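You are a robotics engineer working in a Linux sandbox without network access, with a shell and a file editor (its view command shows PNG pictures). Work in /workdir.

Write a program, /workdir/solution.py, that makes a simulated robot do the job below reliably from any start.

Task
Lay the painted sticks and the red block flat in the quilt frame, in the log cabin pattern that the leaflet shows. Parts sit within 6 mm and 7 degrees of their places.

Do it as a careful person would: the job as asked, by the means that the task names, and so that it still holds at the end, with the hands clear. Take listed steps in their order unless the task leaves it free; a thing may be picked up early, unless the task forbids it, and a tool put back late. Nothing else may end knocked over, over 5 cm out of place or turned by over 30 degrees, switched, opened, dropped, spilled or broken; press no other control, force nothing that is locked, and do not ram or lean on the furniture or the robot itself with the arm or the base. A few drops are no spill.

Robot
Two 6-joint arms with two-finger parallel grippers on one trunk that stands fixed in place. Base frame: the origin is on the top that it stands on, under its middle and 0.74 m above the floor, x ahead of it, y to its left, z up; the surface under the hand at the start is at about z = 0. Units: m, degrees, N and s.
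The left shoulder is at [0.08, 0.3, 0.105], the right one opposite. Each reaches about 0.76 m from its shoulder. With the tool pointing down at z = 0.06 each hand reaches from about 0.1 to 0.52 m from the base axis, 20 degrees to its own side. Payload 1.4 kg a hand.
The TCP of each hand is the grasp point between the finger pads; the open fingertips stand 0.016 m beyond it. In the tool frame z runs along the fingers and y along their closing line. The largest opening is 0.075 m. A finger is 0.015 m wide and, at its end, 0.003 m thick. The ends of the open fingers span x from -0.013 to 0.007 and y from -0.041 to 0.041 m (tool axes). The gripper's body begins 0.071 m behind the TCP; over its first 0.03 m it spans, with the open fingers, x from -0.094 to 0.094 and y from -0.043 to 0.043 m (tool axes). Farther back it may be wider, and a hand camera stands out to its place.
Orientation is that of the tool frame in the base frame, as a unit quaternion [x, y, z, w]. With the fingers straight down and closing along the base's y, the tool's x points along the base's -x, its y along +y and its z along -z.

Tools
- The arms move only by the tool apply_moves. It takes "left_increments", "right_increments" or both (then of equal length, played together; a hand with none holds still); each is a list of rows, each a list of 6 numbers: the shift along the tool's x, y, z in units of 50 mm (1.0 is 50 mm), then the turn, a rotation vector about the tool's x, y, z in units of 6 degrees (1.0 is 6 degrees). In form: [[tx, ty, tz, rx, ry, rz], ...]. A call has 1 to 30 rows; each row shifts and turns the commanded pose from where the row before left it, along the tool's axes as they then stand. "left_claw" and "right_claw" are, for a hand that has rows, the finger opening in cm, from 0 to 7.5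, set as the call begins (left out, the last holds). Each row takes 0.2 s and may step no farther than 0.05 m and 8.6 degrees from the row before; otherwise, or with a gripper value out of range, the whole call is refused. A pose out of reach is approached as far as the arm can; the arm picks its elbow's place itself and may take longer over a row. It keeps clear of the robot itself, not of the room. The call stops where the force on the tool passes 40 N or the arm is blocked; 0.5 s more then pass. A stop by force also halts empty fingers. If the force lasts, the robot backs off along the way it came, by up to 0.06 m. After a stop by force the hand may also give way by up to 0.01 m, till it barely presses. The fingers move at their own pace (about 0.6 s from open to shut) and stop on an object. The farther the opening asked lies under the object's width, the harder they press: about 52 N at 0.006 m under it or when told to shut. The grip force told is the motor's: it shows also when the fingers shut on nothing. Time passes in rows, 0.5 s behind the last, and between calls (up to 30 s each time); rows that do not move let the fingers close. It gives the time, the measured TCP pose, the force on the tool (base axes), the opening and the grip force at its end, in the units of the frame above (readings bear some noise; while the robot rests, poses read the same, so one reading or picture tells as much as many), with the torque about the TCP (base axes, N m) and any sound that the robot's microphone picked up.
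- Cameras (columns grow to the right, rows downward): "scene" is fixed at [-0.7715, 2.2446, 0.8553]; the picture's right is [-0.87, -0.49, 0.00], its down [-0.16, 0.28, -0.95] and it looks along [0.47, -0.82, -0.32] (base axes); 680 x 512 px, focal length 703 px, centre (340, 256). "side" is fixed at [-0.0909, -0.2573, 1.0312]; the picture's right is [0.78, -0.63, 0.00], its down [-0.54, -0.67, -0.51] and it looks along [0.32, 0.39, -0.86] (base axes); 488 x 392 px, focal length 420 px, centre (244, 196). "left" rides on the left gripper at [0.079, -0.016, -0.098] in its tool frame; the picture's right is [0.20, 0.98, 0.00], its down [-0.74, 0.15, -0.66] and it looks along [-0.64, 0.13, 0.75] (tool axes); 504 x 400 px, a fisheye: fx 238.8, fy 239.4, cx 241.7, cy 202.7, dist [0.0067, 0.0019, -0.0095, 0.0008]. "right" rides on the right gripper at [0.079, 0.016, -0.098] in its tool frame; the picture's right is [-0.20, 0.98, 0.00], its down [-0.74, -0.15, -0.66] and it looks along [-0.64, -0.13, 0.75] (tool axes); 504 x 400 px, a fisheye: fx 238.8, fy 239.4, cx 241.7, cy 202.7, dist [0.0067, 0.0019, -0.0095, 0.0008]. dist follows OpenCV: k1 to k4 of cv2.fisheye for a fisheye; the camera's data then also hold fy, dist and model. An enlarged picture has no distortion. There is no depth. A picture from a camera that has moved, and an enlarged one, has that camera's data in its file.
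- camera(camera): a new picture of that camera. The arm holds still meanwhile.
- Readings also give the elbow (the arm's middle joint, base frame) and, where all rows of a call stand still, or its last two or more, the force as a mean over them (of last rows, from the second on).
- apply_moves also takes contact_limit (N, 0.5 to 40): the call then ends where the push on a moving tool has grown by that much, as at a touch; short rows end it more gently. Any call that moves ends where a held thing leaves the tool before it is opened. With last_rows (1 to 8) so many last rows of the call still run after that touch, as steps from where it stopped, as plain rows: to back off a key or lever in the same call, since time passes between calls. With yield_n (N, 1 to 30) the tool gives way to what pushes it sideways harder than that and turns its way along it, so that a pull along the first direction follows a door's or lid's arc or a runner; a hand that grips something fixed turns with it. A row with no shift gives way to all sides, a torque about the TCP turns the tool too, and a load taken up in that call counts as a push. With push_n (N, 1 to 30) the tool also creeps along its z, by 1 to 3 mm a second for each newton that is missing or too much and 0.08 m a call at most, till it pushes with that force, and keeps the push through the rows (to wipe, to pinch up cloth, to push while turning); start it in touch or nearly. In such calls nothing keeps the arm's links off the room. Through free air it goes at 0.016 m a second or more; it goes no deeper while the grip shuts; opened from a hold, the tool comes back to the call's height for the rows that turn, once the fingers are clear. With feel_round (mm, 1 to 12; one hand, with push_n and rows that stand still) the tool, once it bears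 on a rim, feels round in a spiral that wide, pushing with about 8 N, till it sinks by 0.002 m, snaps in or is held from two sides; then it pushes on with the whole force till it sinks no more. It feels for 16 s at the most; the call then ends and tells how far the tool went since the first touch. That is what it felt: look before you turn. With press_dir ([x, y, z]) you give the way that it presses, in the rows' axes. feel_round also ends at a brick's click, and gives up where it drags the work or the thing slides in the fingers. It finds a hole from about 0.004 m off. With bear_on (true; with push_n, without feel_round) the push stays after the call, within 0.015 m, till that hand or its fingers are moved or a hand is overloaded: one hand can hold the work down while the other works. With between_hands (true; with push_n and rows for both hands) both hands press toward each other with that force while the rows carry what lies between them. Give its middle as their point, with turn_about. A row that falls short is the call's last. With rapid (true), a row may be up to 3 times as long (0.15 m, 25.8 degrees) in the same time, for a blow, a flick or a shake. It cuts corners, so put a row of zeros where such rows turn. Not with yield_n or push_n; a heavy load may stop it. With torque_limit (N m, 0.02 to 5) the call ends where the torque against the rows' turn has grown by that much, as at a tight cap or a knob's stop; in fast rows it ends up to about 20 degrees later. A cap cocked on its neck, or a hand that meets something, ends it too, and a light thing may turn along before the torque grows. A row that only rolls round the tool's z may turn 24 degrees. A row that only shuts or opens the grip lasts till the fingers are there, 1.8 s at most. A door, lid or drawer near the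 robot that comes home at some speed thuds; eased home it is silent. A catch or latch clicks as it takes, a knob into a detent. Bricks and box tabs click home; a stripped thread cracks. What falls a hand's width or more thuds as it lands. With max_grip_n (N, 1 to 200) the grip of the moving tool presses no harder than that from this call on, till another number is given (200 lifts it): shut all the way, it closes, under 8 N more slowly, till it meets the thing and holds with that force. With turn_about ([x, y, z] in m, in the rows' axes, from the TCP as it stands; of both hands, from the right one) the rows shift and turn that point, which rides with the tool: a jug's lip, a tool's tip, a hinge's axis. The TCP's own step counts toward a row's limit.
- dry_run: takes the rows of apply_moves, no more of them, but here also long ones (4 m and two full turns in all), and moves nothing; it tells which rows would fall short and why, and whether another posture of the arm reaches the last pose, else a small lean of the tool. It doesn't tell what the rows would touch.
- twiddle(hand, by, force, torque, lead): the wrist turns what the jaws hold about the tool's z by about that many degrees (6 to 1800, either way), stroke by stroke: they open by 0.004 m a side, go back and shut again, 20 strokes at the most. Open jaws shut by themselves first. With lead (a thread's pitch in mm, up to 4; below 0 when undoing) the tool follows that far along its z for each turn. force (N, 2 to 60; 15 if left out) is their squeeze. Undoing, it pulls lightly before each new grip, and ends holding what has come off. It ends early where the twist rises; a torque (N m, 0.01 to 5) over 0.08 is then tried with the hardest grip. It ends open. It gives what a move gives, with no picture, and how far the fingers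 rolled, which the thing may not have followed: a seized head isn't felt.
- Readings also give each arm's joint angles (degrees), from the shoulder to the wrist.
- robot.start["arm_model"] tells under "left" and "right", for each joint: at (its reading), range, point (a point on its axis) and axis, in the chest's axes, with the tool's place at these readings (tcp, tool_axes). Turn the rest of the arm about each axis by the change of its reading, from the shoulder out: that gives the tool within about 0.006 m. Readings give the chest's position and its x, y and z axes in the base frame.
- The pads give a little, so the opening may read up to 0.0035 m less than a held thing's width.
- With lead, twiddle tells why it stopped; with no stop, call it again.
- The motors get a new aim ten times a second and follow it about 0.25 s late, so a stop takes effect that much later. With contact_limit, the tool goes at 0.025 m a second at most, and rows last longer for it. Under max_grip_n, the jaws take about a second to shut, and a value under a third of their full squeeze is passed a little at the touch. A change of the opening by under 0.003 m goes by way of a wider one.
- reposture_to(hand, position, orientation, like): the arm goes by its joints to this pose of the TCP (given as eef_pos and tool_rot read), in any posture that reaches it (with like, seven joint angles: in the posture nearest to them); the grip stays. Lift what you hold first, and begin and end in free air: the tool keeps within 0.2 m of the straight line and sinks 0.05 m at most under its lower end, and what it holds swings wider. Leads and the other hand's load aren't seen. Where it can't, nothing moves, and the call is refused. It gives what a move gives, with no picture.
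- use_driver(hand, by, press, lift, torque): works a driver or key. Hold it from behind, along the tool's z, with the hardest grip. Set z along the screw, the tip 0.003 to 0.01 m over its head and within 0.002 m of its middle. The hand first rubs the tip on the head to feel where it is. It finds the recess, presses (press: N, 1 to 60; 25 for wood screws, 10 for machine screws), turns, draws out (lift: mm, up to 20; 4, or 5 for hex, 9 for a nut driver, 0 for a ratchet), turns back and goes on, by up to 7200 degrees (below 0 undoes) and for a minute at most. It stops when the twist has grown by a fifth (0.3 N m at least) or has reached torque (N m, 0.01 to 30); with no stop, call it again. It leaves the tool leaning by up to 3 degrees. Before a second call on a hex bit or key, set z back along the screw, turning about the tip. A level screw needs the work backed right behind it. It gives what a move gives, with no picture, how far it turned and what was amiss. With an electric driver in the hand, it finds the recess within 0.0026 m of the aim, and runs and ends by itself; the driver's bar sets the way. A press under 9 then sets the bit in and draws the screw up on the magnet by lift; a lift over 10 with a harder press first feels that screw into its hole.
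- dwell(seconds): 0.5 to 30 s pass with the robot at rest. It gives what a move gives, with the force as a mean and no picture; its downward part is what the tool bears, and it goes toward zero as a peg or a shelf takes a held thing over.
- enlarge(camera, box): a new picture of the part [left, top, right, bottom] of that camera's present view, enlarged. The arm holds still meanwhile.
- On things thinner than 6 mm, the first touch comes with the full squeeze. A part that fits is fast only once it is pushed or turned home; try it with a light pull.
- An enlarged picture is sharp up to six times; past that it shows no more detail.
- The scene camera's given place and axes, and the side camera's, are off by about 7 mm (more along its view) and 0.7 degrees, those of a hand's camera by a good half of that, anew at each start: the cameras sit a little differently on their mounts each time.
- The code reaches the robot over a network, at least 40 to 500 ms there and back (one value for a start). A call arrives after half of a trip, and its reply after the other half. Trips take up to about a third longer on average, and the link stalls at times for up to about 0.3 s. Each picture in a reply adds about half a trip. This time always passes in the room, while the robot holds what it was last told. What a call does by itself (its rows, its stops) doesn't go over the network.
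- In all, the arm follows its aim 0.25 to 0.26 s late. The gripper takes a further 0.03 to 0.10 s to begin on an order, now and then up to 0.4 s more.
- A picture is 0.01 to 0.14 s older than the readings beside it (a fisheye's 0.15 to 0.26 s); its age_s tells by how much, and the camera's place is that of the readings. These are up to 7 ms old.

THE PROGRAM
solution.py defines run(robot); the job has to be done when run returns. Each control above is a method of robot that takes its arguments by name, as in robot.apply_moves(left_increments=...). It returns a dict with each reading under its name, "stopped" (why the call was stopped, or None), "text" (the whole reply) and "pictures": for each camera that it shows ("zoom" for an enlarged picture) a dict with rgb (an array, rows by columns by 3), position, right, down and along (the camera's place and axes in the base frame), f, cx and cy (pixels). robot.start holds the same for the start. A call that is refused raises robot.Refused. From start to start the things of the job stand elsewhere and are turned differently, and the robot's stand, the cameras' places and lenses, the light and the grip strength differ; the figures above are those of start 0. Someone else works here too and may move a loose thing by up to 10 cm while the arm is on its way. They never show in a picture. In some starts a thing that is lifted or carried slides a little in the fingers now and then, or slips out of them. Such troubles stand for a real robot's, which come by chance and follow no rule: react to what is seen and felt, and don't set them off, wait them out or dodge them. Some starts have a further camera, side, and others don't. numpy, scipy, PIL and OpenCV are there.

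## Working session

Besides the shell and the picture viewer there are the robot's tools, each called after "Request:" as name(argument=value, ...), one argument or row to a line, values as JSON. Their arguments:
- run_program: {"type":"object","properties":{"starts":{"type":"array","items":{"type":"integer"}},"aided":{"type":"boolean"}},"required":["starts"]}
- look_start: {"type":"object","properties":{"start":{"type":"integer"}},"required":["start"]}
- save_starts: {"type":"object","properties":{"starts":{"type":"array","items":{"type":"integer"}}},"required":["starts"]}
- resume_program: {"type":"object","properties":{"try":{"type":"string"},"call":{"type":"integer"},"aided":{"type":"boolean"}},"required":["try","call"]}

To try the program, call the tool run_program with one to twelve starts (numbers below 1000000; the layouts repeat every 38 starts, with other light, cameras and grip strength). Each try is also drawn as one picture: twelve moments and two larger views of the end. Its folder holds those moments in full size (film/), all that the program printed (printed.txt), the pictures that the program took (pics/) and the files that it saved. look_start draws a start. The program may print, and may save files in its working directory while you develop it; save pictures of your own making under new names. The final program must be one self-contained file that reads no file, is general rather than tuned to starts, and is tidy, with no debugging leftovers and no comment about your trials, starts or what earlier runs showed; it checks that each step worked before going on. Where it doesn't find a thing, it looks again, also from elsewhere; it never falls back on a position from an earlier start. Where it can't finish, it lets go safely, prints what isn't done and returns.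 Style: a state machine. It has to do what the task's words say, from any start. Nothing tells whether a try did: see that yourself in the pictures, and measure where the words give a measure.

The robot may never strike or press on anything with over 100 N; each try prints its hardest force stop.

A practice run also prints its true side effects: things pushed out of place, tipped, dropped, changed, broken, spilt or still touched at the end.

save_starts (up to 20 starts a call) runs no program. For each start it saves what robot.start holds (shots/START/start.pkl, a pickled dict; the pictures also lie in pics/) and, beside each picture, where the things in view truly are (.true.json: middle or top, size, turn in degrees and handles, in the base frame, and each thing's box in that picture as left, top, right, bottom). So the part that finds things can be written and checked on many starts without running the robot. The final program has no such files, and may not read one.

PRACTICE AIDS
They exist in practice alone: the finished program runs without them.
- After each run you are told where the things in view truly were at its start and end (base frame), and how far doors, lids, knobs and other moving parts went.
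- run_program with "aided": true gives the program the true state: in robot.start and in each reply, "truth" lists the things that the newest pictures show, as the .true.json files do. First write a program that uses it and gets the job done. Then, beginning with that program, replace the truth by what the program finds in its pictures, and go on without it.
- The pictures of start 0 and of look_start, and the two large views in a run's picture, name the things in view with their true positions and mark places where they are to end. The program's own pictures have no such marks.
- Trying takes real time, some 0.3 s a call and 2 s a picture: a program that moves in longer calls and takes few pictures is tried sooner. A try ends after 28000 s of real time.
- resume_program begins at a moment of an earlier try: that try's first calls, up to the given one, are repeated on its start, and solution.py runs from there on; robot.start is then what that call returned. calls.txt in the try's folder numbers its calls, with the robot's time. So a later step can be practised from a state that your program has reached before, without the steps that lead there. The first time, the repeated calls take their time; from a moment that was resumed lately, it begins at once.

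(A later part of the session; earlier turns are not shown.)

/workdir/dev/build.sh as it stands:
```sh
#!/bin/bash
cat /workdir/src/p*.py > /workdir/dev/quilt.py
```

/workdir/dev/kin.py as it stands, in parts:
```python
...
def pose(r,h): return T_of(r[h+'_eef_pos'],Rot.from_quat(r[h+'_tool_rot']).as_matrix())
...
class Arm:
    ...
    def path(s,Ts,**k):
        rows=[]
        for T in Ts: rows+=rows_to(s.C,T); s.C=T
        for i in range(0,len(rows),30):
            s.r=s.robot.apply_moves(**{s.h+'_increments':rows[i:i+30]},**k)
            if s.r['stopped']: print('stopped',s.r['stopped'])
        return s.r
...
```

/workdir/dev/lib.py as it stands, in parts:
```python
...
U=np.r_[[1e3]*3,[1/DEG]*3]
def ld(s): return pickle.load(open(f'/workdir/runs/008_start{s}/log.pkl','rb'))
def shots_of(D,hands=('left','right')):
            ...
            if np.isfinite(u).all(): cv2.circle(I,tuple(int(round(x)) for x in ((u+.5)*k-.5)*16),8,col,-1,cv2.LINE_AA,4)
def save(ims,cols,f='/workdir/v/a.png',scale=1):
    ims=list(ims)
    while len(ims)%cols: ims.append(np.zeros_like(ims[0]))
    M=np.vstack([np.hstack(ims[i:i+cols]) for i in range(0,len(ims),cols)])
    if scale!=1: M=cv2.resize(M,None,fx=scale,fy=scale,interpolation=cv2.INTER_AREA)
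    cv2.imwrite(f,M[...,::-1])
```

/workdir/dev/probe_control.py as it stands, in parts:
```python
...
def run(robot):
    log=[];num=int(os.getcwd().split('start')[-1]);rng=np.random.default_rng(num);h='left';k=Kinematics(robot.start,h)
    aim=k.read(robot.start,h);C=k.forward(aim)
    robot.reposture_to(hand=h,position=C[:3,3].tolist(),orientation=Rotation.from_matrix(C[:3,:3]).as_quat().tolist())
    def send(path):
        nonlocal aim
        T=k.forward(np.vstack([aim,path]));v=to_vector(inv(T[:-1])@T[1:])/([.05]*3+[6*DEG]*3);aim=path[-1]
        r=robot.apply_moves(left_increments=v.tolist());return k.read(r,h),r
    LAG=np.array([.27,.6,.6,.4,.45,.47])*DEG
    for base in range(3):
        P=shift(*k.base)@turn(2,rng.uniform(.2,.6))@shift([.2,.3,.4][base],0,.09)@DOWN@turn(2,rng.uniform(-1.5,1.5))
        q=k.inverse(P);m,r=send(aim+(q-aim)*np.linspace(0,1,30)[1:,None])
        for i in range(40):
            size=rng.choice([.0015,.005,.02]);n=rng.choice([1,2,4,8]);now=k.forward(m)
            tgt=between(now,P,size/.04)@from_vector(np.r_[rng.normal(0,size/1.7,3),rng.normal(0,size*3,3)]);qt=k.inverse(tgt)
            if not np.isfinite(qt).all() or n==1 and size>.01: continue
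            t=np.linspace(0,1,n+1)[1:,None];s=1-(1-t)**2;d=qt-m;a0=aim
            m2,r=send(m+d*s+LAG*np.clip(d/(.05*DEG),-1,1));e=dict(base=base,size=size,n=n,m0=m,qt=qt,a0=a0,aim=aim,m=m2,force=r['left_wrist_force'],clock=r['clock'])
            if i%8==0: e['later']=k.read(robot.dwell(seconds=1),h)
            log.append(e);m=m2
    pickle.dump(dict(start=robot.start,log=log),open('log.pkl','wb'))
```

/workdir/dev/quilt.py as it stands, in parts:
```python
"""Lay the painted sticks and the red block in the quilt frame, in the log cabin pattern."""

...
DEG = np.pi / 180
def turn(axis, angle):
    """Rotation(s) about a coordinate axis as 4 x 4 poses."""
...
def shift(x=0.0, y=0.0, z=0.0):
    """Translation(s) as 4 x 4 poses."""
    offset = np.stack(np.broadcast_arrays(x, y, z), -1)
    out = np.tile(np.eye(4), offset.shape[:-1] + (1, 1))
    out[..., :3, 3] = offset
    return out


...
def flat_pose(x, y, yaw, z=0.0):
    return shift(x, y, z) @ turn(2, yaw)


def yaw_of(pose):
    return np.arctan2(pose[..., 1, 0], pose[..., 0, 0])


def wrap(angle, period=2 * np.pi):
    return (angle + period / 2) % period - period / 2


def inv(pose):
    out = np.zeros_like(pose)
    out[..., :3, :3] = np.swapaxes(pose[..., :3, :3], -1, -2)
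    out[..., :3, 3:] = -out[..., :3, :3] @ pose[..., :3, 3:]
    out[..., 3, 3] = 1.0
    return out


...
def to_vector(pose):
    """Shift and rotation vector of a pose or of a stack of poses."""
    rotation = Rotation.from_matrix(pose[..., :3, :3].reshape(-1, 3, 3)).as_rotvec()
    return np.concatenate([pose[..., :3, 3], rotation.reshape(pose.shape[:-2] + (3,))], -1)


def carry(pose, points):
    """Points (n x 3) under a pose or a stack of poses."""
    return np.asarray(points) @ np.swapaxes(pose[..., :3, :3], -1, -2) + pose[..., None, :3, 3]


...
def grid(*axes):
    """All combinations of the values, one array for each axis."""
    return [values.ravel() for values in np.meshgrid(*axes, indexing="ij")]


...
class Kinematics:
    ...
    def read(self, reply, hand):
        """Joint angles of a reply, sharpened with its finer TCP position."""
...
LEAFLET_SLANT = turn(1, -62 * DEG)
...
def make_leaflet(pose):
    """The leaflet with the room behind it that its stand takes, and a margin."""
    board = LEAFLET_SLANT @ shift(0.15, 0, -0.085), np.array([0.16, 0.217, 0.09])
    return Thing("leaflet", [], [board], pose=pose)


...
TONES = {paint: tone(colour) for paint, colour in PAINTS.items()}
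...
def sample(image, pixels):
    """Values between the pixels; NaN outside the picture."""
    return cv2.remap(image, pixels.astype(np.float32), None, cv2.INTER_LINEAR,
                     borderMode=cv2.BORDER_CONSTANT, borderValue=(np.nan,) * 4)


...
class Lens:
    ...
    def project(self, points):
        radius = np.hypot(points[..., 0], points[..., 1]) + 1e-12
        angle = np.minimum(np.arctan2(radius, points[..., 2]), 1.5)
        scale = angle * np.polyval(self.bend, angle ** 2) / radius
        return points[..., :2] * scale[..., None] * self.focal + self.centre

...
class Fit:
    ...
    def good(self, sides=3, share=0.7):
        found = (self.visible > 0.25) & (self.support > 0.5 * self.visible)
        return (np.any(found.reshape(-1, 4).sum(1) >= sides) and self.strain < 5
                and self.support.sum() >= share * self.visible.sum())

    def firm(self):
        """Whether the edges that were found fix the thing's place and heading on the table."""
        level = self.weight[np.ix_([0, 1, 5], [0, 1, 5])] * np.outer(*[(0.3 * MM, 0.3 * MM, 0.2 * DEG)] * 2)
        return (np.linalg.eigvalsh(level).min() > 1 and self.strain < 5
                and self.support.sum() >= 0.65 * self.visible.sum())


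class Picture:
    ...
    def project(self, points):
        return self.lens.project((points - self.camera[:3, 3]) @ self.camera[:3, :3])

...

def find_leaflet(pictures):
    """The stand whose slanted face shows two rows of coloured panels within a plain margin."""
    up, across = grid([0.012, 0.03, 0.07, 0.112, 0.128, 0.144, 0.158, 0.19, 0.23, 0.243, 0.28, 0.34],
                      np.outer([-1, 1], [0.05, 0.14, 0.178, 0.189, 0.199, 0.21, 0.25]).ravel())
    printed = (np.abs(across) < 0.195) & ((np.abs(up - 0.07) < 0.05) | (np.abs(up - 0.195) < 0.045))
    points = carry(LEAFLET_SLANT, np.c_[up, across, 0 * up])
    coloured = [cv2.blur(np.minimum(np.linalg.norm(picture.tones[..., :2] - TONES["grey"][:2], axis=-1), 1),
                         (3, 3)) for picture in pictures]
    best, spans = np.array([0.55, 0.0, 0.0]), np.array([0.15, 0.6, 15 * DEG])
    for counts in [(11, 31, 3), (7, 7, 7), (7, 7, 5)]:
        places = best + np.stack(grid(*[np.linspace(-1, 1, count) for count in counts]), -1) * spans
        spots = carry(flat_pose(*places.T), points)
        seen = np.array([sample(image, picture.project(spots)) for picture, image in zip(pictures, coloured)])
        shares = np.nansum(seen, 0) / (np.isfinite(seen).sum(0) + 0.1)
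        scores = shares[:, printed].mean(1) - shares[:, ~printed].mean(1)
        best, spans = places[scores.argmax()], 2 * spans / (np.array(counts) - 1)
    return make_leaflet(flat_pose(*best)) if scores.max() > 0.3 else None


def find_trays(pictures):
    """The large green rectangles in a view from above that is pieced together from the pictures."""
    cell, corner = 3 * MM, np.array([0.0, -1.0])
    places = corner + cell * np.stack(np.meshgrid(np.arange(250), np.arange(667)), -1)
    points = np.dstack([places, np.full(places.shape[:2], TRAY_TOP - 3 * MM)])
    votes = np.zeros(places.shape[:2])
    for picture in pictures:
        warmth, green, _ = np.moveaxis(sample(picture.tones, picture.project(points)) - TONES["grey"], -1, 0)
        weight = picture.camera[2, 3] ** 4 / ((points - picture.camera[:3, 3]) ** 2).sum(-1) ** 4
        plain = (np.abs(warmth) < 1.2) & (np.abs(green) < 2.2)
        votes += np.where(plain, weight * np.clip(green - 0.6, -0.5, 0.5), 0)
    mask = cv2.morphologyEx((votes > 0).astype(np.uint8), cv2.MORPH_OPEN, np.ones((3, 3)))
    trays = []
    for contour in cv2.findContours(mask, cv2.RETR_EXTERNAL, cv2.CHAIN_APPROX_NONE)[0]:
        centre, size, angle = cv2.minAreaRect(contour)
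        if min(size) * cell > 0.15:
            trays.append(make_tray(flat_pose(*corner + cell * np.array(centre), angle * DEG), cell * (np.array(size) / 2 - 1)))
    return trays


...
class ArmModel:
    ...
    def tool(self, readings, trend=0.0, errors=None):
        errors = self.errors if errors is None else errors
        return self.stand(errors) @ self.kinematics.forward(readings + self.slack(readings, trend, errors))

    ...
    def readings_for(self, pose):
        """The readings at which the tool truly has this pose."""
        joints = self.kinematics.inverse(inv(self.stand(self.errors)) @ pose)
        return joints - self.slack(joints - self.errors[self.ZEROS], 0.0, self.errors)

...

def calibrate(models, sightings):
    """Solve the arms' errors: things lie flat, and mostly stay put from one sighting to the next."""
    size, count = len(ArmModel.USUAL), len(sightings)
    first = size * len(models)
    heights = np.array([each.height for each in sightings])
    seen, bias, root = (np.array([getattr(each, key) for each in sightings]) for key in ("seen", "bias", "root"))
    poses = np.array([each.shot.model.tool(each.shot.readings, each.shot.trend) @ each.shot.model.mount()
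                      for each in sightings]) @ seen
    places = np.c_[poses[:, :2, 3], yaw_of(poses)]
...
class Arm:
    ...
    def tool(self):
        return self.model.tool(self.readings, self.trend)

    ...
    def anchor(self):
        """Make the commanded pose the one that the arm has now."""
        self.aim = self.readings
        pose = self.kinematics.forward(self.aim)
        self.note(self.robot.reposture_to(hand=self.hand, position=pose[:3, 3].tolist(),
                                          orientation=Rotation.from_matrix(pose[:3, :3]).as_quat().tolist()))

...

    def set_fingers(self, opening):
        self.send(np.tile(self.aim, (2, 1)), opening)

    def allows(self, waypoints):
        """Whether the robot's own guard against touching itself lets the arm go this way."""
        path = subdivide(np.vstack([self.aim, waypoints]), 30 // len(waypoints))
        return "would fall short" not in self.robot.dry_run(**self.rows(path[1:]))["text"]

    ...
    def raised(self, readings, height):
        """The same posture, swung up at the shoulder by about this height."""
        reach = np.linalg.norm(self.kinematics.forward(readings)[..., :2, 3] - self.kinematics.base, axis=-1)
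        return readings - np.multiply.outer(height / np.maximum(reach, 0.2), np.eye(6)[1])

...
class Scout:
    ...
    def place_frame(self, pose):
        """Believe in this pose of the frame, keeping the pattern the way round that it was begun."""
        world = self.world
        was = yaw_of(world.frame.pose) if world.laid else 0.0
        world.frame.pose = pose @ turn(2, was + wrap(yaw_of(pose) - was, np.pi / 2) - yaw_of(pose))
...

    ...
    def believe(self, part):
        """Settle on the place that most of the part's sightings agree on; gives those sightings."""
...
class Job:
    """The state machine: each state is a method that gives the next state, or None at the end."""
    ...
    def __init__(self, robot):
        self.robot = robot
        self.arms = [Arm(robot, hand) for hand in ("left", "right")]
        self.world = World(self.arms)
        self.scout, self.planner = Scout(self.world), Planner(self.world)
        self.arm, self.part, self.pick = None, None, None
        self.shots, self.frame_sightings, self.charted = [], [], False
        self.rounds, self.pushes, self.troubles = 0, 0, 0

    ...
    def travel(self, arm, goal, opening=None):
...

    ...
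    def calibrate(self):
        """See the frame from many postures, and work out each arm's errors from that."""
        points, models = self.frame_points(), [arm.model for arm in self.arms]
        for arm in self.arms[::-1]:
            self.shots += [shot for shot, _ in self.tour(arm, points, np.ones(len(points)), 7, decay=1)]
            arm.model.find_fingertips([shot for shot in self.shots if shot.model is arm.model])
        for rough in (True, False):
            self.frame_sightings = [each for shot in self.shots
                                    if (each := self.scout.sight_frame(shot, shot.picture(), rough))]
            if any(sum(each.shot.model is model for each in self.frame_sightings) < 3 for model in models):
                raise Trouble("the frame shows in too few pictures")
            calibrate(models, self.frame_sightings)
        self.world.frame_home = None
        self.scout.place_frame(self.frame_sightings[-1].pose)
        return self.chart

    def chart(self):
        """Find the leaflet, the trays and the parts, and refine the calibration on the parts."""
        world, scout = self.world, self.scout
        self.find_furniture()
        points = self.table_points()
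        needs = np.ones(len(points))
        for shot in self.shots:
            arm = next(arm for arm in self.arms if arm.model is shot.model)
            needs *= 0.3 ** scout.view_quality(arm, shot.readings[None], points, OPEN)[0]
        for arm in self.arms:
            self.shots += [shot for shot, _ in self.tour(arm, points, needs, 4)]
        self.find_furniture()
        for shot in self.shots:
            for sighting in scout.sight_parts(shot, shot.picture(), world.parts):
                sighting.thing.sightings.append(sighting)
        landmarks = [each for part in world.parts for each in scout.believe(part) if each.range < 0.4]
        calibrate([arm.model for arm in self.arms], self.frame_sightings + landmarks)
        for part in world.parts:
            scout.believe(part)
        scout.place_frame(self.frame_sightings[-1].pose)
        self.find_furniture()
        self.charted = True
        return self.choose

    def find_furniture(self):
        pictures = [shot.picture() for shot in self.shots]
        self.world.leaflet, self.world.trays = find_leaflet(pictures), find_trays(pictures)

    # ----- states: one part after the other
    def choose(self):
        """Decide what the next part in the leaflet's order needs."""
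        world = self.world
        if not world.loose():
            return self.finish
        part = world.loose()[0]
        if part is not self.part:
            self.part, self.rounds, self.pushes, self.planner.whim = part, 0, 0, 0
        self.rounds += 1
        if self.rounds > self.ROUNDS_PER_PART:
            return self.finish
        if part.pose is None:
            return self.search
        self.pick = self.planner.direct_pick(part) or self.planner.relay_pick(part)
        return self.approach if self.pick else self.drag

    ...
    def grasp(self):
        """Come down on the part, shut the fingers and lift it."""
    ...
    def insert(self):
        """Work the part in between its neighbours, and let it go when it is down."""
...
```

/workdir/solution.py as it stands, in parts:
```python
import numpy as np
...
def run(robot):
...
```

```bash
cd /workdir; python - <<'E'
s=open('src/p40_vision.py').read()
a=s.index('def find_leaflet');b=s.index('def find_trays')
s=s[:a]+'''def find_leaflet(shots):
    """The stand whose slanted face shows two rows of coloured panels within a plain margin."""
    up, across = grid([0.012, 0.03, 0.07, 0.112, 0.128, 0.144, 0.158, 0.19, 0.23, 0.243, 0.28, 0.34],
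                      np.outer([-1, 1], [0.05, 0.14, 0.178, 0.189, 0.199, 0.21, 0.25]).ravel())
    printed = (np.abs(across) < 0.195) & ((np.abs(up - 0.07) < 0.05) | (np.abs(up - 0.195) < 0.045))
    points = carry(LEAFLET_SLANT, np.c_[up, across, 0 * up])
    views = []
    for shot in shots:
        picture = shot.picture()
        coloured = np.minimum(np.linalg.norm(picture.tones[..., :2] - TONES["grey"][:2], axis=-1), 1)
        views.append((picture.lens, inv(picture.camera), cv2.blur(coloured, (3, 3))))
    best, spans = np.array([0.55, 0.0, 0.0]), np.array([0.15, 0.6, 12 * DEG])
    for counts in [(9, 31, 3), (7, 7, 7), (7, 7, 5)]:
        places = best + np.stack(grid(*[np.linspace(-1, 1, count) for count in counts]), -1) * spans
        total, count = 0.0, 0.1
        for lens, to_camera, coloured in views:
            seen = sample(coloured, lens.project(carry(to_camera @ flat_pose(*places.T), points)))
            total, count = total + np.nan_to_num(seen), count + np.isfinite(seen)
        scores = (total / count) @ np.where(printed, 1 / printed.sum(), -1 / (~printed).sum())
        best, spans = places[scores.argmax()], 2 * spans / (np.array(counts) - 1)
    return make_leaflet(flat_pose(*best)) if scores.max() > 0.25 else None


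'''+s[b:]
s=s.replace("def find_trays(pictures):","def find_trays(shots):").replace("    for picture in pictures:\n        warmth","    for shot in shots:\n        picture = shot.picture()\n        warmth")
open('src/p40_vision.py','w').write(s)
s=open('src/p90_job.py').read()
s=s.replace('''        pictures = [shot.picture() for shot in self.shots]
        self.world.leaflet, self.world.trays = find_leaflet(pictures), find_trays(pictures)
''','''        self.world.leaflet, self.world.trays = find_leaflet(self.shots), find_trays(self.shots)
''')
s=s.replace('''        scout.place_frame(self.frame_sightings[-1].pose)
        self.find_furniture()
''','''        scout.place_frame(self.frame_sightings[-1].pose)
        world.trays = find_trays(self.shots)
''').replace('''        self.find_furniture()
        for shot in self.shots:
            for sighting''','''        self.find_furniture()
        for shot in self.shots:
            for sighting''')
open('src/p90_job.py','w').write(s)
E
cat > dev/wrap.py <<'E'
"""dev wrapper: logs states, calls, fits; pickles the job for resuming."""
import os,sys,time,pickle,json,traceback
os.environ['OMP_NUM_THREADS']=os.environ['OPENBLAS_NUM_THREADS']='1'
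import numpy as np,cv2
cv2.setNumThreads(1)
import quilt as Q
from quilt import *
np.set_printoptions(precision=1,suppress=True,linewidth=200)
U=np.r_[[1e3]*3,[1/DEG]*3]
class G: calls=0;clock=0;f=None;looks=0;truth={};job=None;dir='.'
def log(*a):
    if G.f: print(*a,file=G.f,flush=True)
class Rob:
    def __init__(s,r): s.r=r;s.start=r.start;s.Refused=r.Refused
    def __getattr__(s,n):
        def f(**k):
            G.calls+=1;r=getattr(s.r,n)(**k);G.clock=r.get('clock',G.clock)
            if r.get('truth'): G.truth={t['name']:t for t in r['truth']}
            if r.get('stopped'): log('   STOP',G.calls,r['stopped'])
            if n=='dry_run' and 'would fall' in r['text']: log('   dry',r['text'][:150].replace('\n',' '))
            t=r.get('text','')
            for line in t.split('\n'):
                if 'sound' in line or 'heard' in line or 'thud' in line: log('   SOUND',G.calls,line[:150])
            G.last=r
            return r
        return f
RGB={}
class P(pickle.Pickler):
    def persistent_id(s,o):
        if isinstance(o,Rob): return ('robot',)
        if isinstance(o,np.ndarray) and o.nbytes>150000:
            if id(o) not in RGB:
                f=os.path.abspath(f'st/a{len(RGB)}.npy');np.save(f,o);RGB[id(o)]=(f,o)
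            return ('npy',RGB[id(o)][0])
def load(f,robot=None):
    C={}
    class UP(pickle.Unpickler):
        def persistent_load(s,p):
            if p[0]=='robot': return robot
            if p[1] not in C:
                C[p[1]]=np.load(p[1]) if p[0]=='npy' else cv2.imread(p[1])[...,::-1].copy();RGB[id(C[p[1]])]=(p[1],C[p[1]])
            return C[p[1]]
    return UP(open(f,'rb')).load()
def hook(cls,name,after):
    f=getattr(cls,name)
    def g(*a,**k):
        r=f(*a,**k);after(r,*a,**k);return r
    setattr(cls,name,g)
def install():
    def fit(r,pic,thing,guess,spread,reach,solids=()):
        if getattr(pic,'n',None) is None: return
        pic.fits.append((thing.name,np.vstack([pic.project(carry(r.pose,o.points)) for o in thing.outlines]).astype(np.float32),r.good() or len(r.visible)>4 and r.firm()))
        pickle.dump(pic.fits,open(f'st/l{pic.n}.fit','wb'))
        if sys._getframe(2).f_code.co_name.startswith('track'):
            log('     fit',sys._getframe(2).f_code.co_name[6:],thing.name[:12],'d',to_vector(inv(guess)@r.pose)*U,*(('vis',r.visible,'sup',r.support) if len(r.visible)==4 else ('%.1f/%.1f'%(r.support.sum(),r.visible.sum()),'firm' if r.firm() else 'WEAK')),'str %.1f'%r.strain)
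    hook(Picture,'fit',fit)
    def look(r,job):
        r[1].n=G.calls;r[1].fits=[];cv2.imwrite(f'st/l{G.calls}.png',r[0].rgb[...,::-1]);s=r[0]
        pickle.dump(dict(hand=job.arm.hand,readings=s.readings,trend=s.trend,opening=s.opening,screens=s.screens,truth=G.truth),open(f'st/l{G.calls}.shot','wb'))
        log('   look',G.calls,job.arm.hand,'tcp',job.arm.tool[:3,3]*1e3)
    hook(Job,'look',look)
    hook(Arm,'go',lambda r,arm,*a,**k:log('   go',G.calls,sys._getframe(2).f_code.co_name,'miss',r*1e3,'F',G.last.get(arm.hand+'_wrist_force')))
    hook(Arm,'set_fingers',lambda r,arm,o:log('   fingers',G.calls,'%.1f -> %.1f'%(o*1e3,arm.opening*1e3)))
    hook(World,'offset',lambda r,w,p:log('   offset',r*U) if sys._getframe(2).f_code.co_name=='check' else 0)
    hook(Planner,'way_in',lambda r,*a:log('   way',r) if sys._getframe(2).f_code.co_name=='insert' else 0)
STATES='begin survey calibrate chart choose search approach grasp put_down bring find_frame insert check push press drag recover inspect finish'.split()
def describe(job,n):
    p=job.part;x=''
    if n in('approach','drag') and p.pose is not None:
        x=f'at {p.pose[:3,3]*1e3} yaw {yaw_of(p.pose)/DEG:.0f}'
        if n=='approach': k=job.pick;x+=f' {k.arm.hand} {"direct" if k.direct else "RELAY"} grasp {to_vector(k.grasp)[:3]*1e3} z {k.grasp[:3,2].round(2).tolist()} open {k.opening*1e3:.0f}'
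    return (p.name if p else '')+' '+x
def report(job):
    T=G.truth
    if 'quilt frame' not in T: return
    f=T['quilt frame'];y=yaw_of(job.world.frame.pose);F=flat_pose(*f['centre'][:2],y+wrap(f['yaw']*DEG-y,np.pi/2));out=[]
    for p in job.world.parts:
        if p.name in T:
            t=T[p.name];o=inv(F@p.slot)@flat_pose(*t['centre'][:2],t['yaw']*DEG,t['centre'][2]);out.append((np.linalg.norm(o[:3,3])*1e3,abs(wrap(yaw_of(o),p.period))/DEG,t['tilt']))
    log('TRUTH n',len(out),'worst mm/deg/tilt',np.max(out,0))
def main(robot,resume=None,after=None,until=None):
    os.makedirs('st',exist_ok=True);G.f=open('log.txt','w');robot=Rob(robot);install()
    if resume:
        G.calls,first,job=load(resume,robot)
    else: job,first=Job(robot),'begin'
    G.job=job
    for n in STATES:
        if hasattr(Job,n):
            def mk(n,f):
                def g(self):
                    if until and until(self,n): return None
                    log(f'{G.calls} t={G.clock:.0f} cpu={time.process_time():.0f} {n.upper()}',describe(self,n))
                    if self.charted or n in('chart','calibrate'): P(open(f'st/s{G.calls}_{n}.pkl','wb')).dump((G.calls,n,self))
                    try: r=f(self)
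                    except (Trouble,robot.Refused) as e: log('   TROUBLE',e);raise
                    if n=='chart':
                        w=self.world;log('   leaflet',w.leaflet and w.leaflet.pose[:2,3]*1e3,'trays',[(t.pose[:2,3]*1e3,(t.boxes[0][1][1]*1e3).round(),(t.boxes[1][1][1]*1e3).round()) for t in w.trays],'frame',w.frame.pose[:2,3]*1e3,[sum(e.shot.model is a.model for e in self.frame_sightings) for a in self.arms])
                        log('   seen',{p.name[0]+p.paint[:3]:(len(self.scout.believe(p)),len(p.sightings)) for p in w.parts})
                    return r
                g.__name__=n;return g
            setattr(Job,n,mk(n,getattr(Job,n)))
    try:
        if after: after(job,robot)
        else: job.run(getattr(job,first))
    except Exception: log(traceback.format_exc());raise
    finally:
        log('END',G.calls,G.clock,'laid',len(job.world.laid),'troubles',job.troubles)
    if robot.start.get('truth'): robot.camera(camera='scene');report(job)
E
cat > dev/sol_dev.py <<'E'
import sys
sys.path.insert(0,'/workdir/dev')
import wrap
def run(robot):
    wrap.main(robot,until=lambda job,n:len(job.world.laid)>=4 or job.troubles>4)
E
cat > dev/show.py <<'E'
import sys,pickle,glob,cv2,numpy as np
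d=glob.glob('/workdir/runs/'+sys.argv[1]+'*')[0];k=float(sys.argv[2]);ims=[]
for n in sys.argv[3:]:
    I=cv2.resize(cv2.imread(f'{d}/st/l{n}.png'),None,fx=k,fy=k,interpolation=cv2.INTER_CUBIC if k>1 else cv2.INTER_AREA)
    try: F=pickle.load(open(f'{d}/st/l{n}.fit','rb'))
    except Exception: F=[]
    for name,px,ok in F:
        for u in px[::2]:
            if np.isfinite(u).all() and abs(u).max()<2000: cv2.circle(I,tuple(int(round(x)) for x in ((u+.5)*k-.5)*16),10,(0,255,0) if ok else (0,0,255),-1,cv2.LINE_AA,4)
    cv2.putText(I,n,(5,18),0,.6,(0,255,255),2);ims.append(I)
c=max(1,int(1550//ims[0].shape[1]));c=min(c,len(ims))
while len(ims)%c: ims.append(0*ims[0])
cv2.imwrite('/workdir/v/a.png',np.vstack([np.hstack(ims[i:i+c]) for i in range(0,len(ims),c)]))
E
dev/build.sh; cp dev/sol_dev.py solution.py
```

```text
(no output)
```

Request:
run_program(
  starts=[5],
  aided=true,
)

```text
start 5: the program ran to its end; ended at 495 s after 204 calls; force stops 0; side effects: none; picture: runs/012_start5/film.png
truly, at the start (base frame, m): quilt frame middle [0.209, 0.096, 0.01], turned -10.0 degrees; red block middle [0.479, 0.153, 0.009], turned 155.0 degrees; short yellow stick middle [0.482, 0.583, 0.009], turned 32.0 degrees; long yellow stick middle [0.443, 0.276, 0.014], turned -69.0 degrees; short teal stick middle [0.533, -0.198, 0.009], turned -96.0 degrees; long teal stick middle [0.446, -0.12, 0.014], turned 0.0 degrees; short pink stick middle [0.271, 0.367, 0.014], turned -21.0 degrees; long pink stick middle [0.35, 0.27, 0.014], turned 163.0 degrees; short purple stick middle [0.118, -0.168, 0.009], turned 70.0 degrees; long purple stick middle [0.428, -0.17, 0.014], turned 0.0 degrees; short beige stick middle [0.158, 0.414,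 0.009], turned 96.0 degrees; long beige stick middle [0.29, 0.455, 0.014], turned 3.0 degrees; short blue stick middle [0.259, -0.236, 0.014], turned 105.0 degrees; long blue stick middle [0.457, 0.034, 0.009], turned 101.0 degrees; short white stick middle [0.32, 0.609, 0.009], turned 153.0 degrees; long white stick middle [0.459, 0.412, 0.014], turned -74.0 degrees
truly, at the end (base frame, m): quilt frame middle [0.209, 0.096, 0.01], turned -10.0 degrees; red block middle [0.479, 0.153, 0.009], turned 155.0 degrees; short yellow stick middle [0.482, 0.583, 0.009], turned 32.0 degrees; long yellow stick middle [0.443, 0.276, 0.014], turned -69.0 degrees; short teal stick middle [0.533, -0.198, 0.009], turned -96.0 degrees; long teal stick middle [0.446, -0.12, 0.014], turned 0.0 degrees; short pink stick middle [0.271, 0.367, 0.014], turned -21.0 degrees; long pink stick middle [0.35, 0.27, 0.014], turned 163.0 degrees; short purple stick middle [0.118, -0.168, 0.009], turned 70.0 degrees; long purple stick middle [0.428, -0.17, 0.014], turned 0.0 degrees; short beige stick middle [0.158, 0.414, 0.009], turned 96.0 degrees; long beige stick middle [0.29, 0.455, 0.014], turned 3.0 degrees; short blue stick middle [0.259, -0.236, 0.014], turned 105.0 degrees; long blue stick middle [0.457, 0.034, 0.009], turned 101.0 degrees; short white stick middle [0.32, 0.609, 0.009], turned 153.0 degrees; long white stick middle [0.459, 0.412, 0.014], turned -74.0 degrees
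long black stick: row 1 steps farther than a row can; nothing moved
long black stick: row 1 steps farther than a row can; nothing moved
long black stick: its first end did not dip in
Not laid: long black stick, short black stick, long white stick, short white stick, long blue stick, short blue stick, long beige stick, short beige stick, long purple stick, short purple stick, long pink stick, short pink stick, long teal stick, short teal stick, long yellow stick, short yellow stick, red block
```

```bash
cd /workdir; cut -c1-210 runs/012_start5/log.txt | head -120
```

```text
0 t=0 cpu=1 BEGIN  
4 t=6 cpu=1 SURVEY  
   look 6 left tcp [183.3 134.8 204.5]
   look 8 left tcp [ 89.1 -35.9 208.7]
   look 10 left tcp [255.7 401.7 233.5]
   look 12 left tcp [418.3 102.5 256.6]
   look 14 left tcp [160.1 141.1 186.5]
   look 16 left tcp [217.  444.7 178.8]
   look 19 right tcp [ 304.4 -217.4  213.5]
   look 21 right tcp [ 59.3  83.5 243.1]
   look 23 right tcp [ 69.  107.9 245.1]
   look 25 right tcp [ 285.8 -254.   161.5]
   look 27 right tcp [ 254.9 -190.5  196.9]
   look 30 right tcp [274.1  43.6 196. ]
30 t=64 cpu=5 CALIBRATE  
   look 32 right tcp [219.1   3.6 135.4]
   look 34 right tcp [203.5  26.  138.9]
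   look 36 right tcp [143.9  65.6 110.8]
   look 38 right tcp [102.2 -33.8 173.1]
   look 40 right tcp [194.3 125.  136.3]
   look 42 right tcp [196.6 -49.6 120. ]
   look 45 right tcp [233.4  87.2 145.5]
   look 48 left tcp [314.2 146.5 115.4]
   look 50 left tcp [236.7 164.8 150.9]
   look 52 left tcp [180.4  93.4 168.8]
   look 54 left tcp [217.2  64.7 139.2]
   look 56 left tcp [340.4 155.5 185.1]
   look 58 left tcp [256.6 235.6 216.4]
   look 60 left tcp [123.3  21.3 150.2]
60 t=125 cpu=21 CHART  
   look 62 left tcp [117.4 -20.4 211.7]
   look 64 left tcp [372.3 531.2 261.2]
   look 66 left tcp [299.2 -11.5 273.2]
   look 68 left tcp [  33.1 -127.8  270.6]
   look 72 right tcp [ 365.7 -359.7  189.8]
   look 74 right tcp [268.5  81.  253.2]
   look 76 right tcp [119.9 105.3 217.4]
   look 78 right tcp [ 423.1 -391.8  205.5]
   leaflet [550.  128.9] trays [(array([372., 383.]), np.float64(159.0), np.float64(138.0)), (array([ 366. , -191.5]), np.float64(165.0), np.float64(140.0))] frame [218.8  99.2] [10, 9]
   seen {'lbla': (4, 4), 'sbla': (6, 6), 'lwhi': (4, 4), 'swhi': (2, 2), 'lblu': (6, 6), 'sblu': (7, 7), 'lbei': (7, 7), 'sbei': (11, 12), 'lpur': (8, 8), 'spur': (7, 7), 'lpin': (10, 10), 'spin': (9, 9), 'ltea
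78 t=189 cpu=52 CHOOSE  
79 t=189 cpu=52 APPROACH long black stick at [ 400.6 -213.8   15.5] yaw 1 left direct grasp [-77.7   0.   14.8] z [0.61, -0.0, -0.79] open 35
   look 83 left tcp [ 416.4 -149.2  156.4]
     fit part long black s d [-2.5 -1.  -0.2  0.   0.1 -0.1] vis [1.  0.6 0.  0.4] sup [1.  0.1 0.  0.4] str 0.1
83 t=228 cpu=53 CHOOSE long black stick 
83 t=228 cpu=53 SEARCH long black stick 
   look 85 left tcp [306.5  68.2 211.4]
   look 87 left tcp [274.7 357.2 173.8]
   look 89 left tcp [151.8 608.5 155.8]
   look 92 left tcp [  65.3 -140.9  200. ]
   look 94 left tcp [145.8  35.8 211.6]
   look 96 left tcp [446.6 237.  227.6]
   look 98 left tcp [317.7 684.1 177.2]
   look 100 left tcp [321.1 689.  189.3]
   TROUBLE row 1 steps farther than a row can; nothing moved
101 t=269 cpu=59 RECOVER long black stick 
102 t=270 cpu=59 CHOOSE long black stick 
102 t=270 cpu=59 SEARCH long black stick 
   look 105 left tcp [228.5  68.  238.1]
   look 107 left tcp [ 62.8  68.9 249.8]
   look 109 left tcp [226.4 413.2 200.4]
   look 111 left tcp [220.8 157.1 157.7]
   look 113 left tcp [304.  638.8 183.5]
   look 115 left tcp [104.  498.3 127. ]
   look 118 left tcp [ 190.6 -140.6  258.7]
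   look 120 left tcp [313.4  90.1 174.9]
   look 124 right tcp [ 263.5 -346.3  131.4]
   look 126 right tcp [ 70.3  11.4 246.9]
   look 128 right tcp [ 99.9 -56.4 194.8]
   look 130 right tcp [ 313.8 -207.3  270.1]
130 t=340 cpu=68 CHOOSE long black stick 
131 t=340 cpu=68 APPROACH long black stick at [ 394.8 -216.    17.8] yaw 0 left direct grasp [-77.7   0.   14.8] z [0.61, -0.0, -0.79] open 26
   look 135 left tcp [ 379.8 -151.8  128.3]
     fit part long black s d [ 2.   2.3 -0.8  0.2 -0.1  0.5] vis [1.  0.8 0.  0.8] sup [1.  0.8 0.  0.8] str 0.4
135 t=353 cpu=68 GRASP long black stick 
   TROUBLE row 1 steps farther than a row can; nothing moved
137 t=355 cpu=68 RECOVER long black stick 
   fingers 138 30.2 -> 30.0
139 t=358 cpu=68 CHOOSE long black stick 
139 t=358 cpu=70 APPROACH long black stick at [ 396.8 -213.7   17.1] yaw 1 left RELAY grasp [-8.   4.3 12.8] z [0.5, -0.27, -0.82] open 35
   look 142 left tcp [ 350.8 -174.2   88.2]
     fit part long black s d [-1.2 -0.8 -3.9 -0.1  2.  -0.8] vis [1. 1. 1. 1.] sup [0.8 0.1 0.8 1. ] str 2.0
142 t=370 cpu=71 CHOOSE long black stick 
142 t=370 cpu=71 SEARCH long black stick 
   look 144 left tcp [  90.1 -110.9  149.4]
   look 146 left tcp [179.1 129.6 230.6]
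146 t=378 cpu=73 CHOOSE long black stick 
146 t=378 cpu=74 APPROACH long black stick at [ 403.6 -214.    14.3] yaw 0 right RELAY grasp [-2.1  0.  14.6] z [0.13, 0.0, -0.99] open 35
   look 149 right tcp [ 366.  -173.9  110.3]
     fit part long black s d [-4.9 -1.7  0.1 -0.1  0.3 -0.1] vis [1. 1. 1. 1.] sup [1.  0.2 0.2 1. ] str 0.3
149 t=387 cpu=75 CHOOSE long black stick 
149 t=387 cpu=75 SEARCH long black stick 
   look 151 right tcp [204.3 -99.7 262.6]
151 t=391 cpu=76 CHOOSE long black stick 
151 t=391 cpu=78 APPROACH long black stick at [ 398.5 -215.9   14.2] yaw -1 right RELAY grasp [-4.1  0.  15. ] z [0.26, 0.0, -0.97] open 35
   look 153 right tcp [ 342.3 -208.7  118.6]
153 t=397 cpu=79 GRASP long black stick 
   go 155 settle miss [1.6 1.3 2.9] F [-3.9, -1.4, -0.7]
   go 156 settle miss [0.1 0.  0.7] F [0.9, 0.3, 1.8]
   go 157 grasp miss [-0.9  0.9  0.7] F [-2.1, -1.4, 1.6]
   fingers 158 0.0 -> 16.5
   look 160 right tcp [ 398.5 -214.5   58.9]
     fit hold long black s d [-1.1  1.2  0.3 -0.3 -0.  -0.6] vis [0.  0.4 1.  0.6] sup [0.  0.3 0.8 0.2] str 0.4
     fit hold long black s d [-2.1  1.9  4.8 -1.7  0.7 -0.2] vis [0.  0.4 1.  0.6] sup [0.  0.4 0.8 0.6] str 1.2
160 t=407 cpu=79 PUT_DOWN long black stick 
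   look 162 right tcp [ 355.  -208.8   50.1]
     fit hold long black s d [ 0.  -0.   0.2 -0.1 -0.1 -0.1] vis [0.  0.4 1.  0.6] sup [0.  0.4 0.8 0.6] str 0.2
   go 163 put_down miss [-0.5 -0.3  6. ] F [1.9, 1.4, 7.6]
   fingers 164 25.0 -> 25.0
   go 165 let_go miss [-0.5 -0.7 -1.5] F [0.1, 0.4, -2.5]
165 t=418 cpu=80 CHOOSE long black stick 
165 t=418 cpu=80 APPROACH long black stick at [ 359.5 -210.3   14. ] yaw -75 right direct grasp [-20.6  -0.   15.1] z [-0.13, 0.0, -0.99] open 35
   look 168 right tcp [ 336.6 -224.2  104.7]
168 t=427 cpu=81 CHOOSE long black stick 
168 t=427 cpu=81 APPROACH long black stick at [ 358.7 -215.7   14.2] yaw -75 right direct grasp [ 4.1 -0.  15.5] z [-0.26, 0.0, -0.97] open 35
   look 170 right tcp [ 357.4 -239.7   74.6]
     fit part long black s d [ 0.5  0.1  0.3 -0.   0.1  0.1] vis [1. 1. 1. 1.] sup [0.2 1.  1.  0.1] str 0.1
170 t=430 cpu=82 CHOOSE long black stick 
170 t=430 cpu=82 SEARCH long black stick 
   look 172 right tcp [318.  -60.8 187.7]
```

```bash
cd /workdir; sed -n '121,$p' runs/012_start5/log.txt | cut -c1-200 | tail -32; python dev/show.py 012 1.5 142 149 160 170
```

```text
   look 185 right tcp [ 361.6 -206.6   56.4]
     fit hold long black s d [ 0.7 -1.2  0.4  0.4 -0.  -0.5] vis [1.  0.6 0.  0.4] sup [0.8 0.2 0.  0.3] str 0.6
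     fit hold long black s d [ 1.7 -1.9  4.7  2.3 -0.8 -0.1] vis [1.  0.6 0.  0.4] sup [0.8 0.6 0.  0.4] str 1.2
185 t=461 cpu=86 BRING long black stick 
   look 187 right tcp [113.9  91.9 150.8]
     fit frame quilt frame d [-0.2  1.  -0.4 -0.1 -0.1 -0.1] 5.5/5.6 firm str 0.2
187 t=468 cpu=86 INSERT long black stick 
   way ((1, 0), np.float64(0.011))
   look 189 right tcp [150.7 109.4  50.2]
     fit hold long black s d [-0.  -0.  -0.  -0.   0.1 -0. ] vis [1.  0.6 0.  0.4] sup [0.7 0.5 0.  0.4] str 0.2
     fit frame quilt frame d [-0.2  0.3 -0.6 -0.  -0.   0.2] 3.7/4.4 firm str 0.3
   go 190 settle miss [-2.2 -1.3 -0.4] F [-0.5, -1.6, 0.8]
   go 191 settle miss [-0.4 -0.6 -0.2] F [-1.8, -2.5, -0.9]
   go 192 insert miss [-0.7 -0.7  4.4] F [1.1, 4.1, 5.5]
   TROUBLE its first end did not dip in
192 t=476 cpu=87 RECOVER long black stick 
   look 195 right tcp [151.1 112.4  59.9]
     fit hold long black s d [ 0.  -0.   0.1  0.  -0.1 -0. ] vis [1.  0.6 0.  0.4] sup [0.8 0.5 0.  0.4] str 0.1
195 t=479 cpu=87 PUT_DOWN long black stick 
   look 197 right tcp [ 395.5 -253.3   49. ]
     fit hold long black s d [ 0.1 -0.1  0.1  0.  -0.1  0. ] vis [1.  0.6 0.  0.4] sup [0.8 0.5 0.  0.3] str 0.3
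   go 198 put_down miss [-1.1  0.1  6.2] F [0.7, 0.3, 6.8]
   fingers 199 25.0 -> 25.2
   go 200 let_go miss [0.6 1.1 1.6] F [2.1, -0.2, -1.0]
200 t=490 cpu=88 CHOOSE long black stick 
200 t=490 cpu=88 APPROACH long black stick at [ 398.8 -249.9   14. ] yaw -150 right direct grasp [ 4.1 -0.  15.5] z [-0.26, 0.0, -0.97] open 35
   look 202 right tcp [ 337.8 -260.2  112.7]
     fit part long black s d [-0.8  0.4  0.9  0.1  0.   0.4] vis [1. 1. 1. 1.] sup [0.2 1.  1.  0.1] str 0.4
202 t=492 cpu=89 CHOOSE long black stick 
202 t=492 cpu=89 FINISH long black stick 
END 203 495.3 laid 0 troubles 3
TRUTH n 15 worst mm/deg/tilt [606.4  86.    0. ]
```

View /workdir/v/a.png

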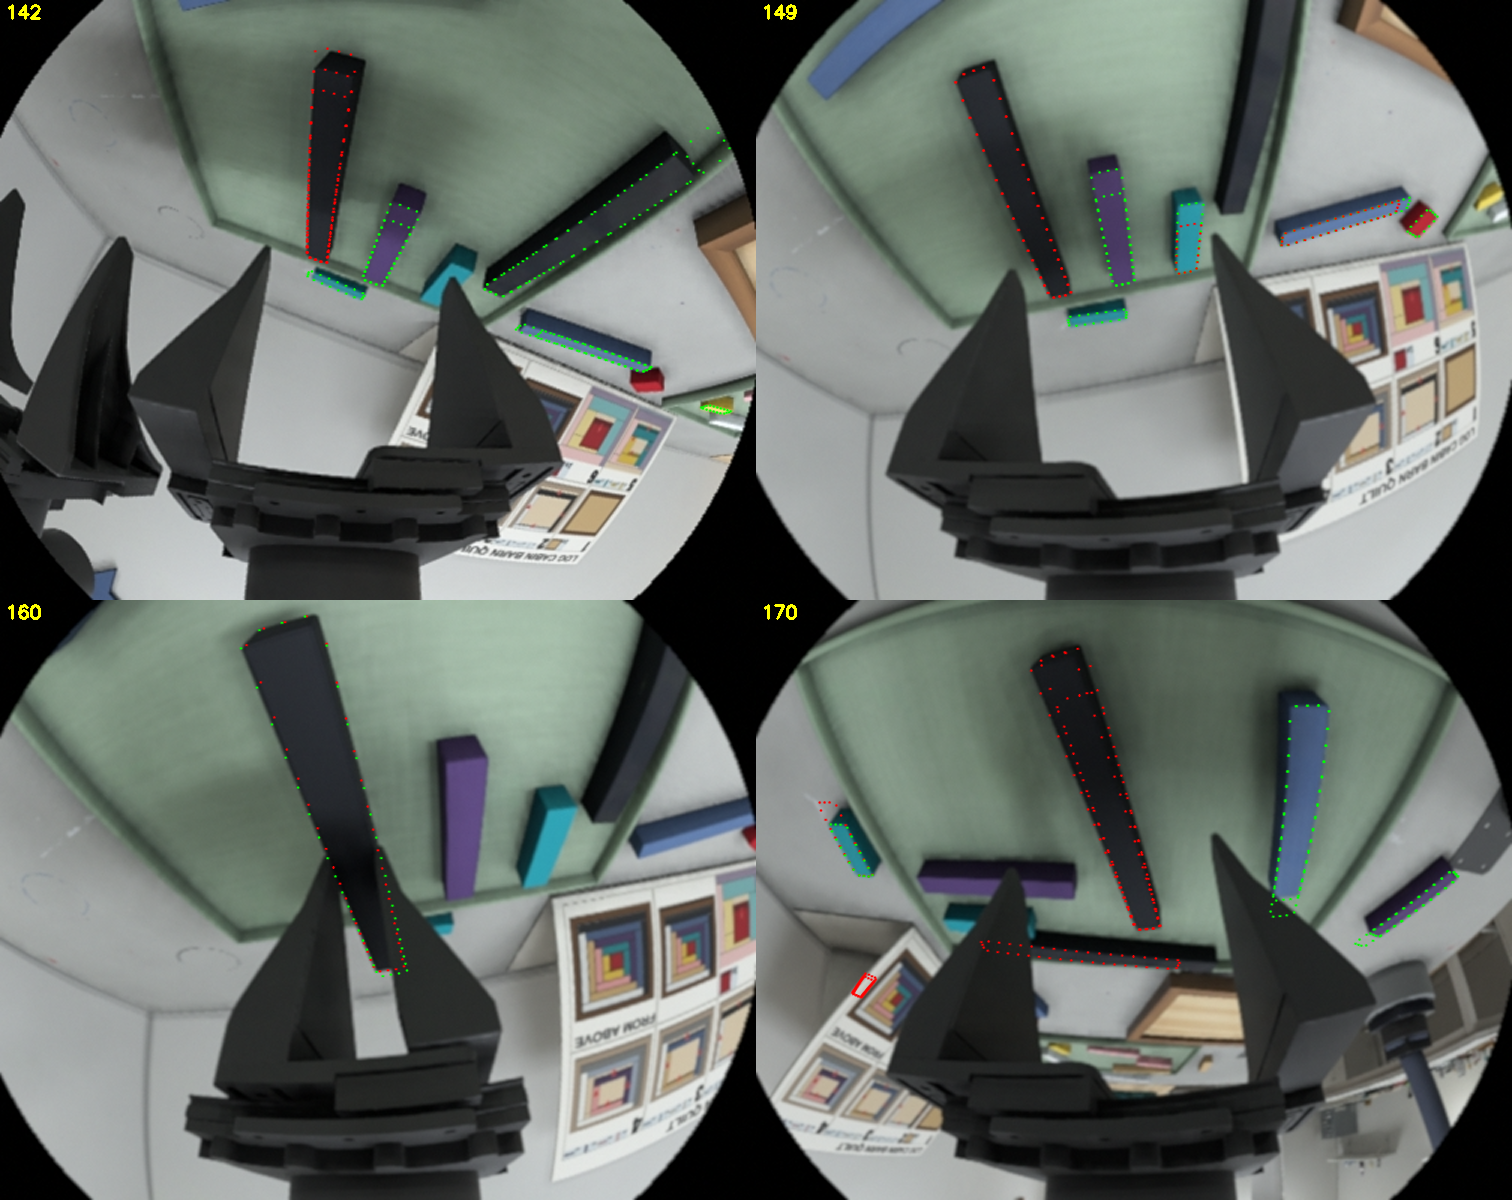

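```bash
cd /workdir; python - <<'E'
s=open('dev/wrap.py').read()
s=s.replace("    hook(Arm,'set_fingers'","""    def sent(r,arm,*a,**k):
        d=(arm.aim-arm.readings)/DEG
        if abs(d).max()>1.8: log('   DEV',G.calls,d,'q',arm.readings/DEG,[l[:200] for l in G.last['text'].split('\\n') if ':' not in l[:22] or 'short' in l])
    hook(Arm,'send',sent)
    hook(Arm,'set_fingers'""")
open('dev/wrap.py','w').write(s)
E
cat > solution.py <<'E'
import sys
sys.path.insert(0,'/workdir/dev')
import wrap
from wrap import *
def after(job,robot):
    arm=job.arm;part=job.part
    goal=part.pose@job.pick.grasp
    log(arm.aim/DEG,arm.readings/DEG)
    try: job.travel(arm,arm.raised(arm.model.readings_for(goal),HOVER),job.pick.opening)
    except Exception as e: log(e)
    log(arm.aim/DEG,arm.readings/DEG,arm.opening);log(G.last['text'][-700:])
    arm.anchor()
    p=[p for p in job.world.parts if p.name=='long pink stick'][0]
    ims=[]
    for h,x in ((0,.07),(np.pi/2,.03)):
        tool=flat_pose(*p.pose[:2,3],yaw_of(p.pose)+np.pi*(np.cos(yaw_of(p.pose))<0),.05)@shift(-.04)@turn(2,h*.6)@shift(x)@DOWN
        job.travel(arm,arm.model.readings_for(tool),OPEN);s,pic=job.look()
        e=carry(p.pose,[(sg*.04,0,0) for sg in(1,-1)]);u=pic.project(e[np.argmin(e[:,0])])
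        r=robot.enlarge(camera='left',box=[int(u[0]-42),int(u[1]-42),int(u[0]+42),int(u[1]+42)]);z=r['pictures']['zoom'];ims.append(z['rgb']);log(z['f'],np.linalg.norm(e[np.argmin(e[:,0])]-pic.camera[:3,3]))
    cv2.imwrite('/workdir/v/b.png',cv2.resize(np.hstack(ims)[...,::-1],None,fx=1.4,fy=1.4))
def run(robot):
    wrap.main(robot,resume='/workdir/runs/012_start5/st/s135_grasp.pkl',after=after)
E
sed -n '98,102p;133,139p' runs/012_start5/calls.txt
```

```text
98 267.5 s camera
99 268.6 s apply_moves
100 268.7 s camera
101 269.9 s reposture_to
102 276.8 s apply_moves
133 353.3 s apply_moves
134 353.4 s camera
135 355.1 s apply_moves
136 357.6 s apply_moves
137 358.4 s reposture_to
138 366.8 s apply_moves
139 370.5 s apply_moves
```

Request:
resume_program(
  try="012_start5",
  call=135,
)

```text
start 5: the program crashed; ended at 354 s after 0 calls; force stops 0; side effects: none; picture: runs/013_start5/film.png
truly, at the start (base frame, m): quilt frame middle [0.209, 0.096, 0.01], turned -10.0 degrees; red block middle [0.479, 0.153, 0.009], turned 155.0 degrees; short yellow stick middle [0.482, 0.583, 0.009], turned 32.0 degrees; long yellow stick middle [0.443, 0.276, 0.014], turned -69.0 degrees; short teal stick middle [0.533, -0.198, 0.009], turned -96.0 degrees; long teal stick middle [0.446, -0.12, 0.014], turned 0.0 degrees; short pink stick middle [0.271, 0.367, 0.014], turned -21.0 degrees; long pink stick middle [0.35, 0.27, 0.014], turned 163.0 degrees; short purple stick middle [0.118, -0.168, 0.009], turned 70.0 degrees; long purple stick middle [0.428, -0.17, 0.014], turned 0.0 degrees; short beige stick middle [0.158, 0.414, 0.009], turned 96.0 degrees; long beige stick middle [0.29, 0.455, 0.014], turned 3.0 degrees; short blue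 stick middle [0.259, -0.236, 0.014], turned 105.0 degrees; long blue stick middle [0.457, 0.034, 0.009], turned 101.0 degrees; short white stick middle [0.32, 0.609, 0.009], turned 153.0 degrees; long white stick middle [0.459, 0.412, 0.014], turned -74.0 degrees
truly, at the end (base frame, m): quilt frame middle [0.209, 0.096, 0.01], turned -10.0 degrees; red block middle [0.479, 0.153, 0.009], turned 155.0 degrees; short yellow stick middle [0.482, 0.583, 0.009], turned 32.0 degrees; long yellow stick middle [0.443, 0.276, 0.014], turned -69.0 degrees; short teal stick middle [0.533, -0.198, 0.009], turned -96.0 degrees; long teal stick middle [0.446, -0.12, 0.014], turned 0.0 degrees; short pink stick middle [0.271, 0.367, 0.014], turned -21.0 degrees; long pink stick middle [0.35, 0.27, 0.014], turned 163.0 degrees; short purple stick middle [0.118, -0.168, 0.009], turned 70.0 degrees; long purple stick middle [0.428, -0.17, 0.014], turned 0.0 degrees; short beige stick middle [0.158, 0.414, 0.009], turned 96.0 degrees; long beige stick middle [0.29, 0.455, 0.014], turned 3.0 degrees; short blue stick middle [0.259, -0.236, 0.014], turned 105.0 degrees; long blue stick middle [0.457, 0.034, 0.009], turned 101.0 degrees; short white stick middle [0.32, 0.609, 0.009], turned 153.0 degrees; long white stick middle [0.459, 0.412, 0.014], turned -74.0 degrees
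Traceback (most recent call last):
  File "solution.py", line 22, in run
    wrap.main(robot,resume='/workdir/runs/012_start5/st/s135_grasp.pkl',after=after)
    ^^^^^^^^^
AttributeError: 'function' object has no attribute 'main'
```

```bash
cd /workdir; mv dev/wrap.py dev/devkit.py; sed -i 's/G.calls+=1;r=getattr(s.r,n)(\*\*k);/r=getattr(s.r,n)(**k);G.calls+=n!="dry_run";/' dev/devkit.py; sed -i 's/import wrap/import devkit/; s/from wrap import/from devkit import/; s/wrap\.main/devkit.main/' solution.py dev/sol_dev.py; grep -c dry runs/012_start5/calls.txt; sed -n '76,84p' runs/012_start5/calls.txt
```

```text
2
76 182.7 s camera
77 188.9 s apply_moves
78 189.0 s camera
79 215.8 s dry_run
80 218.4 s apply_moves
81 225.1 s apply_moves
82 228.2 s apply_moves
83 228.3 s camera
84 232.5 s apply_moves
```

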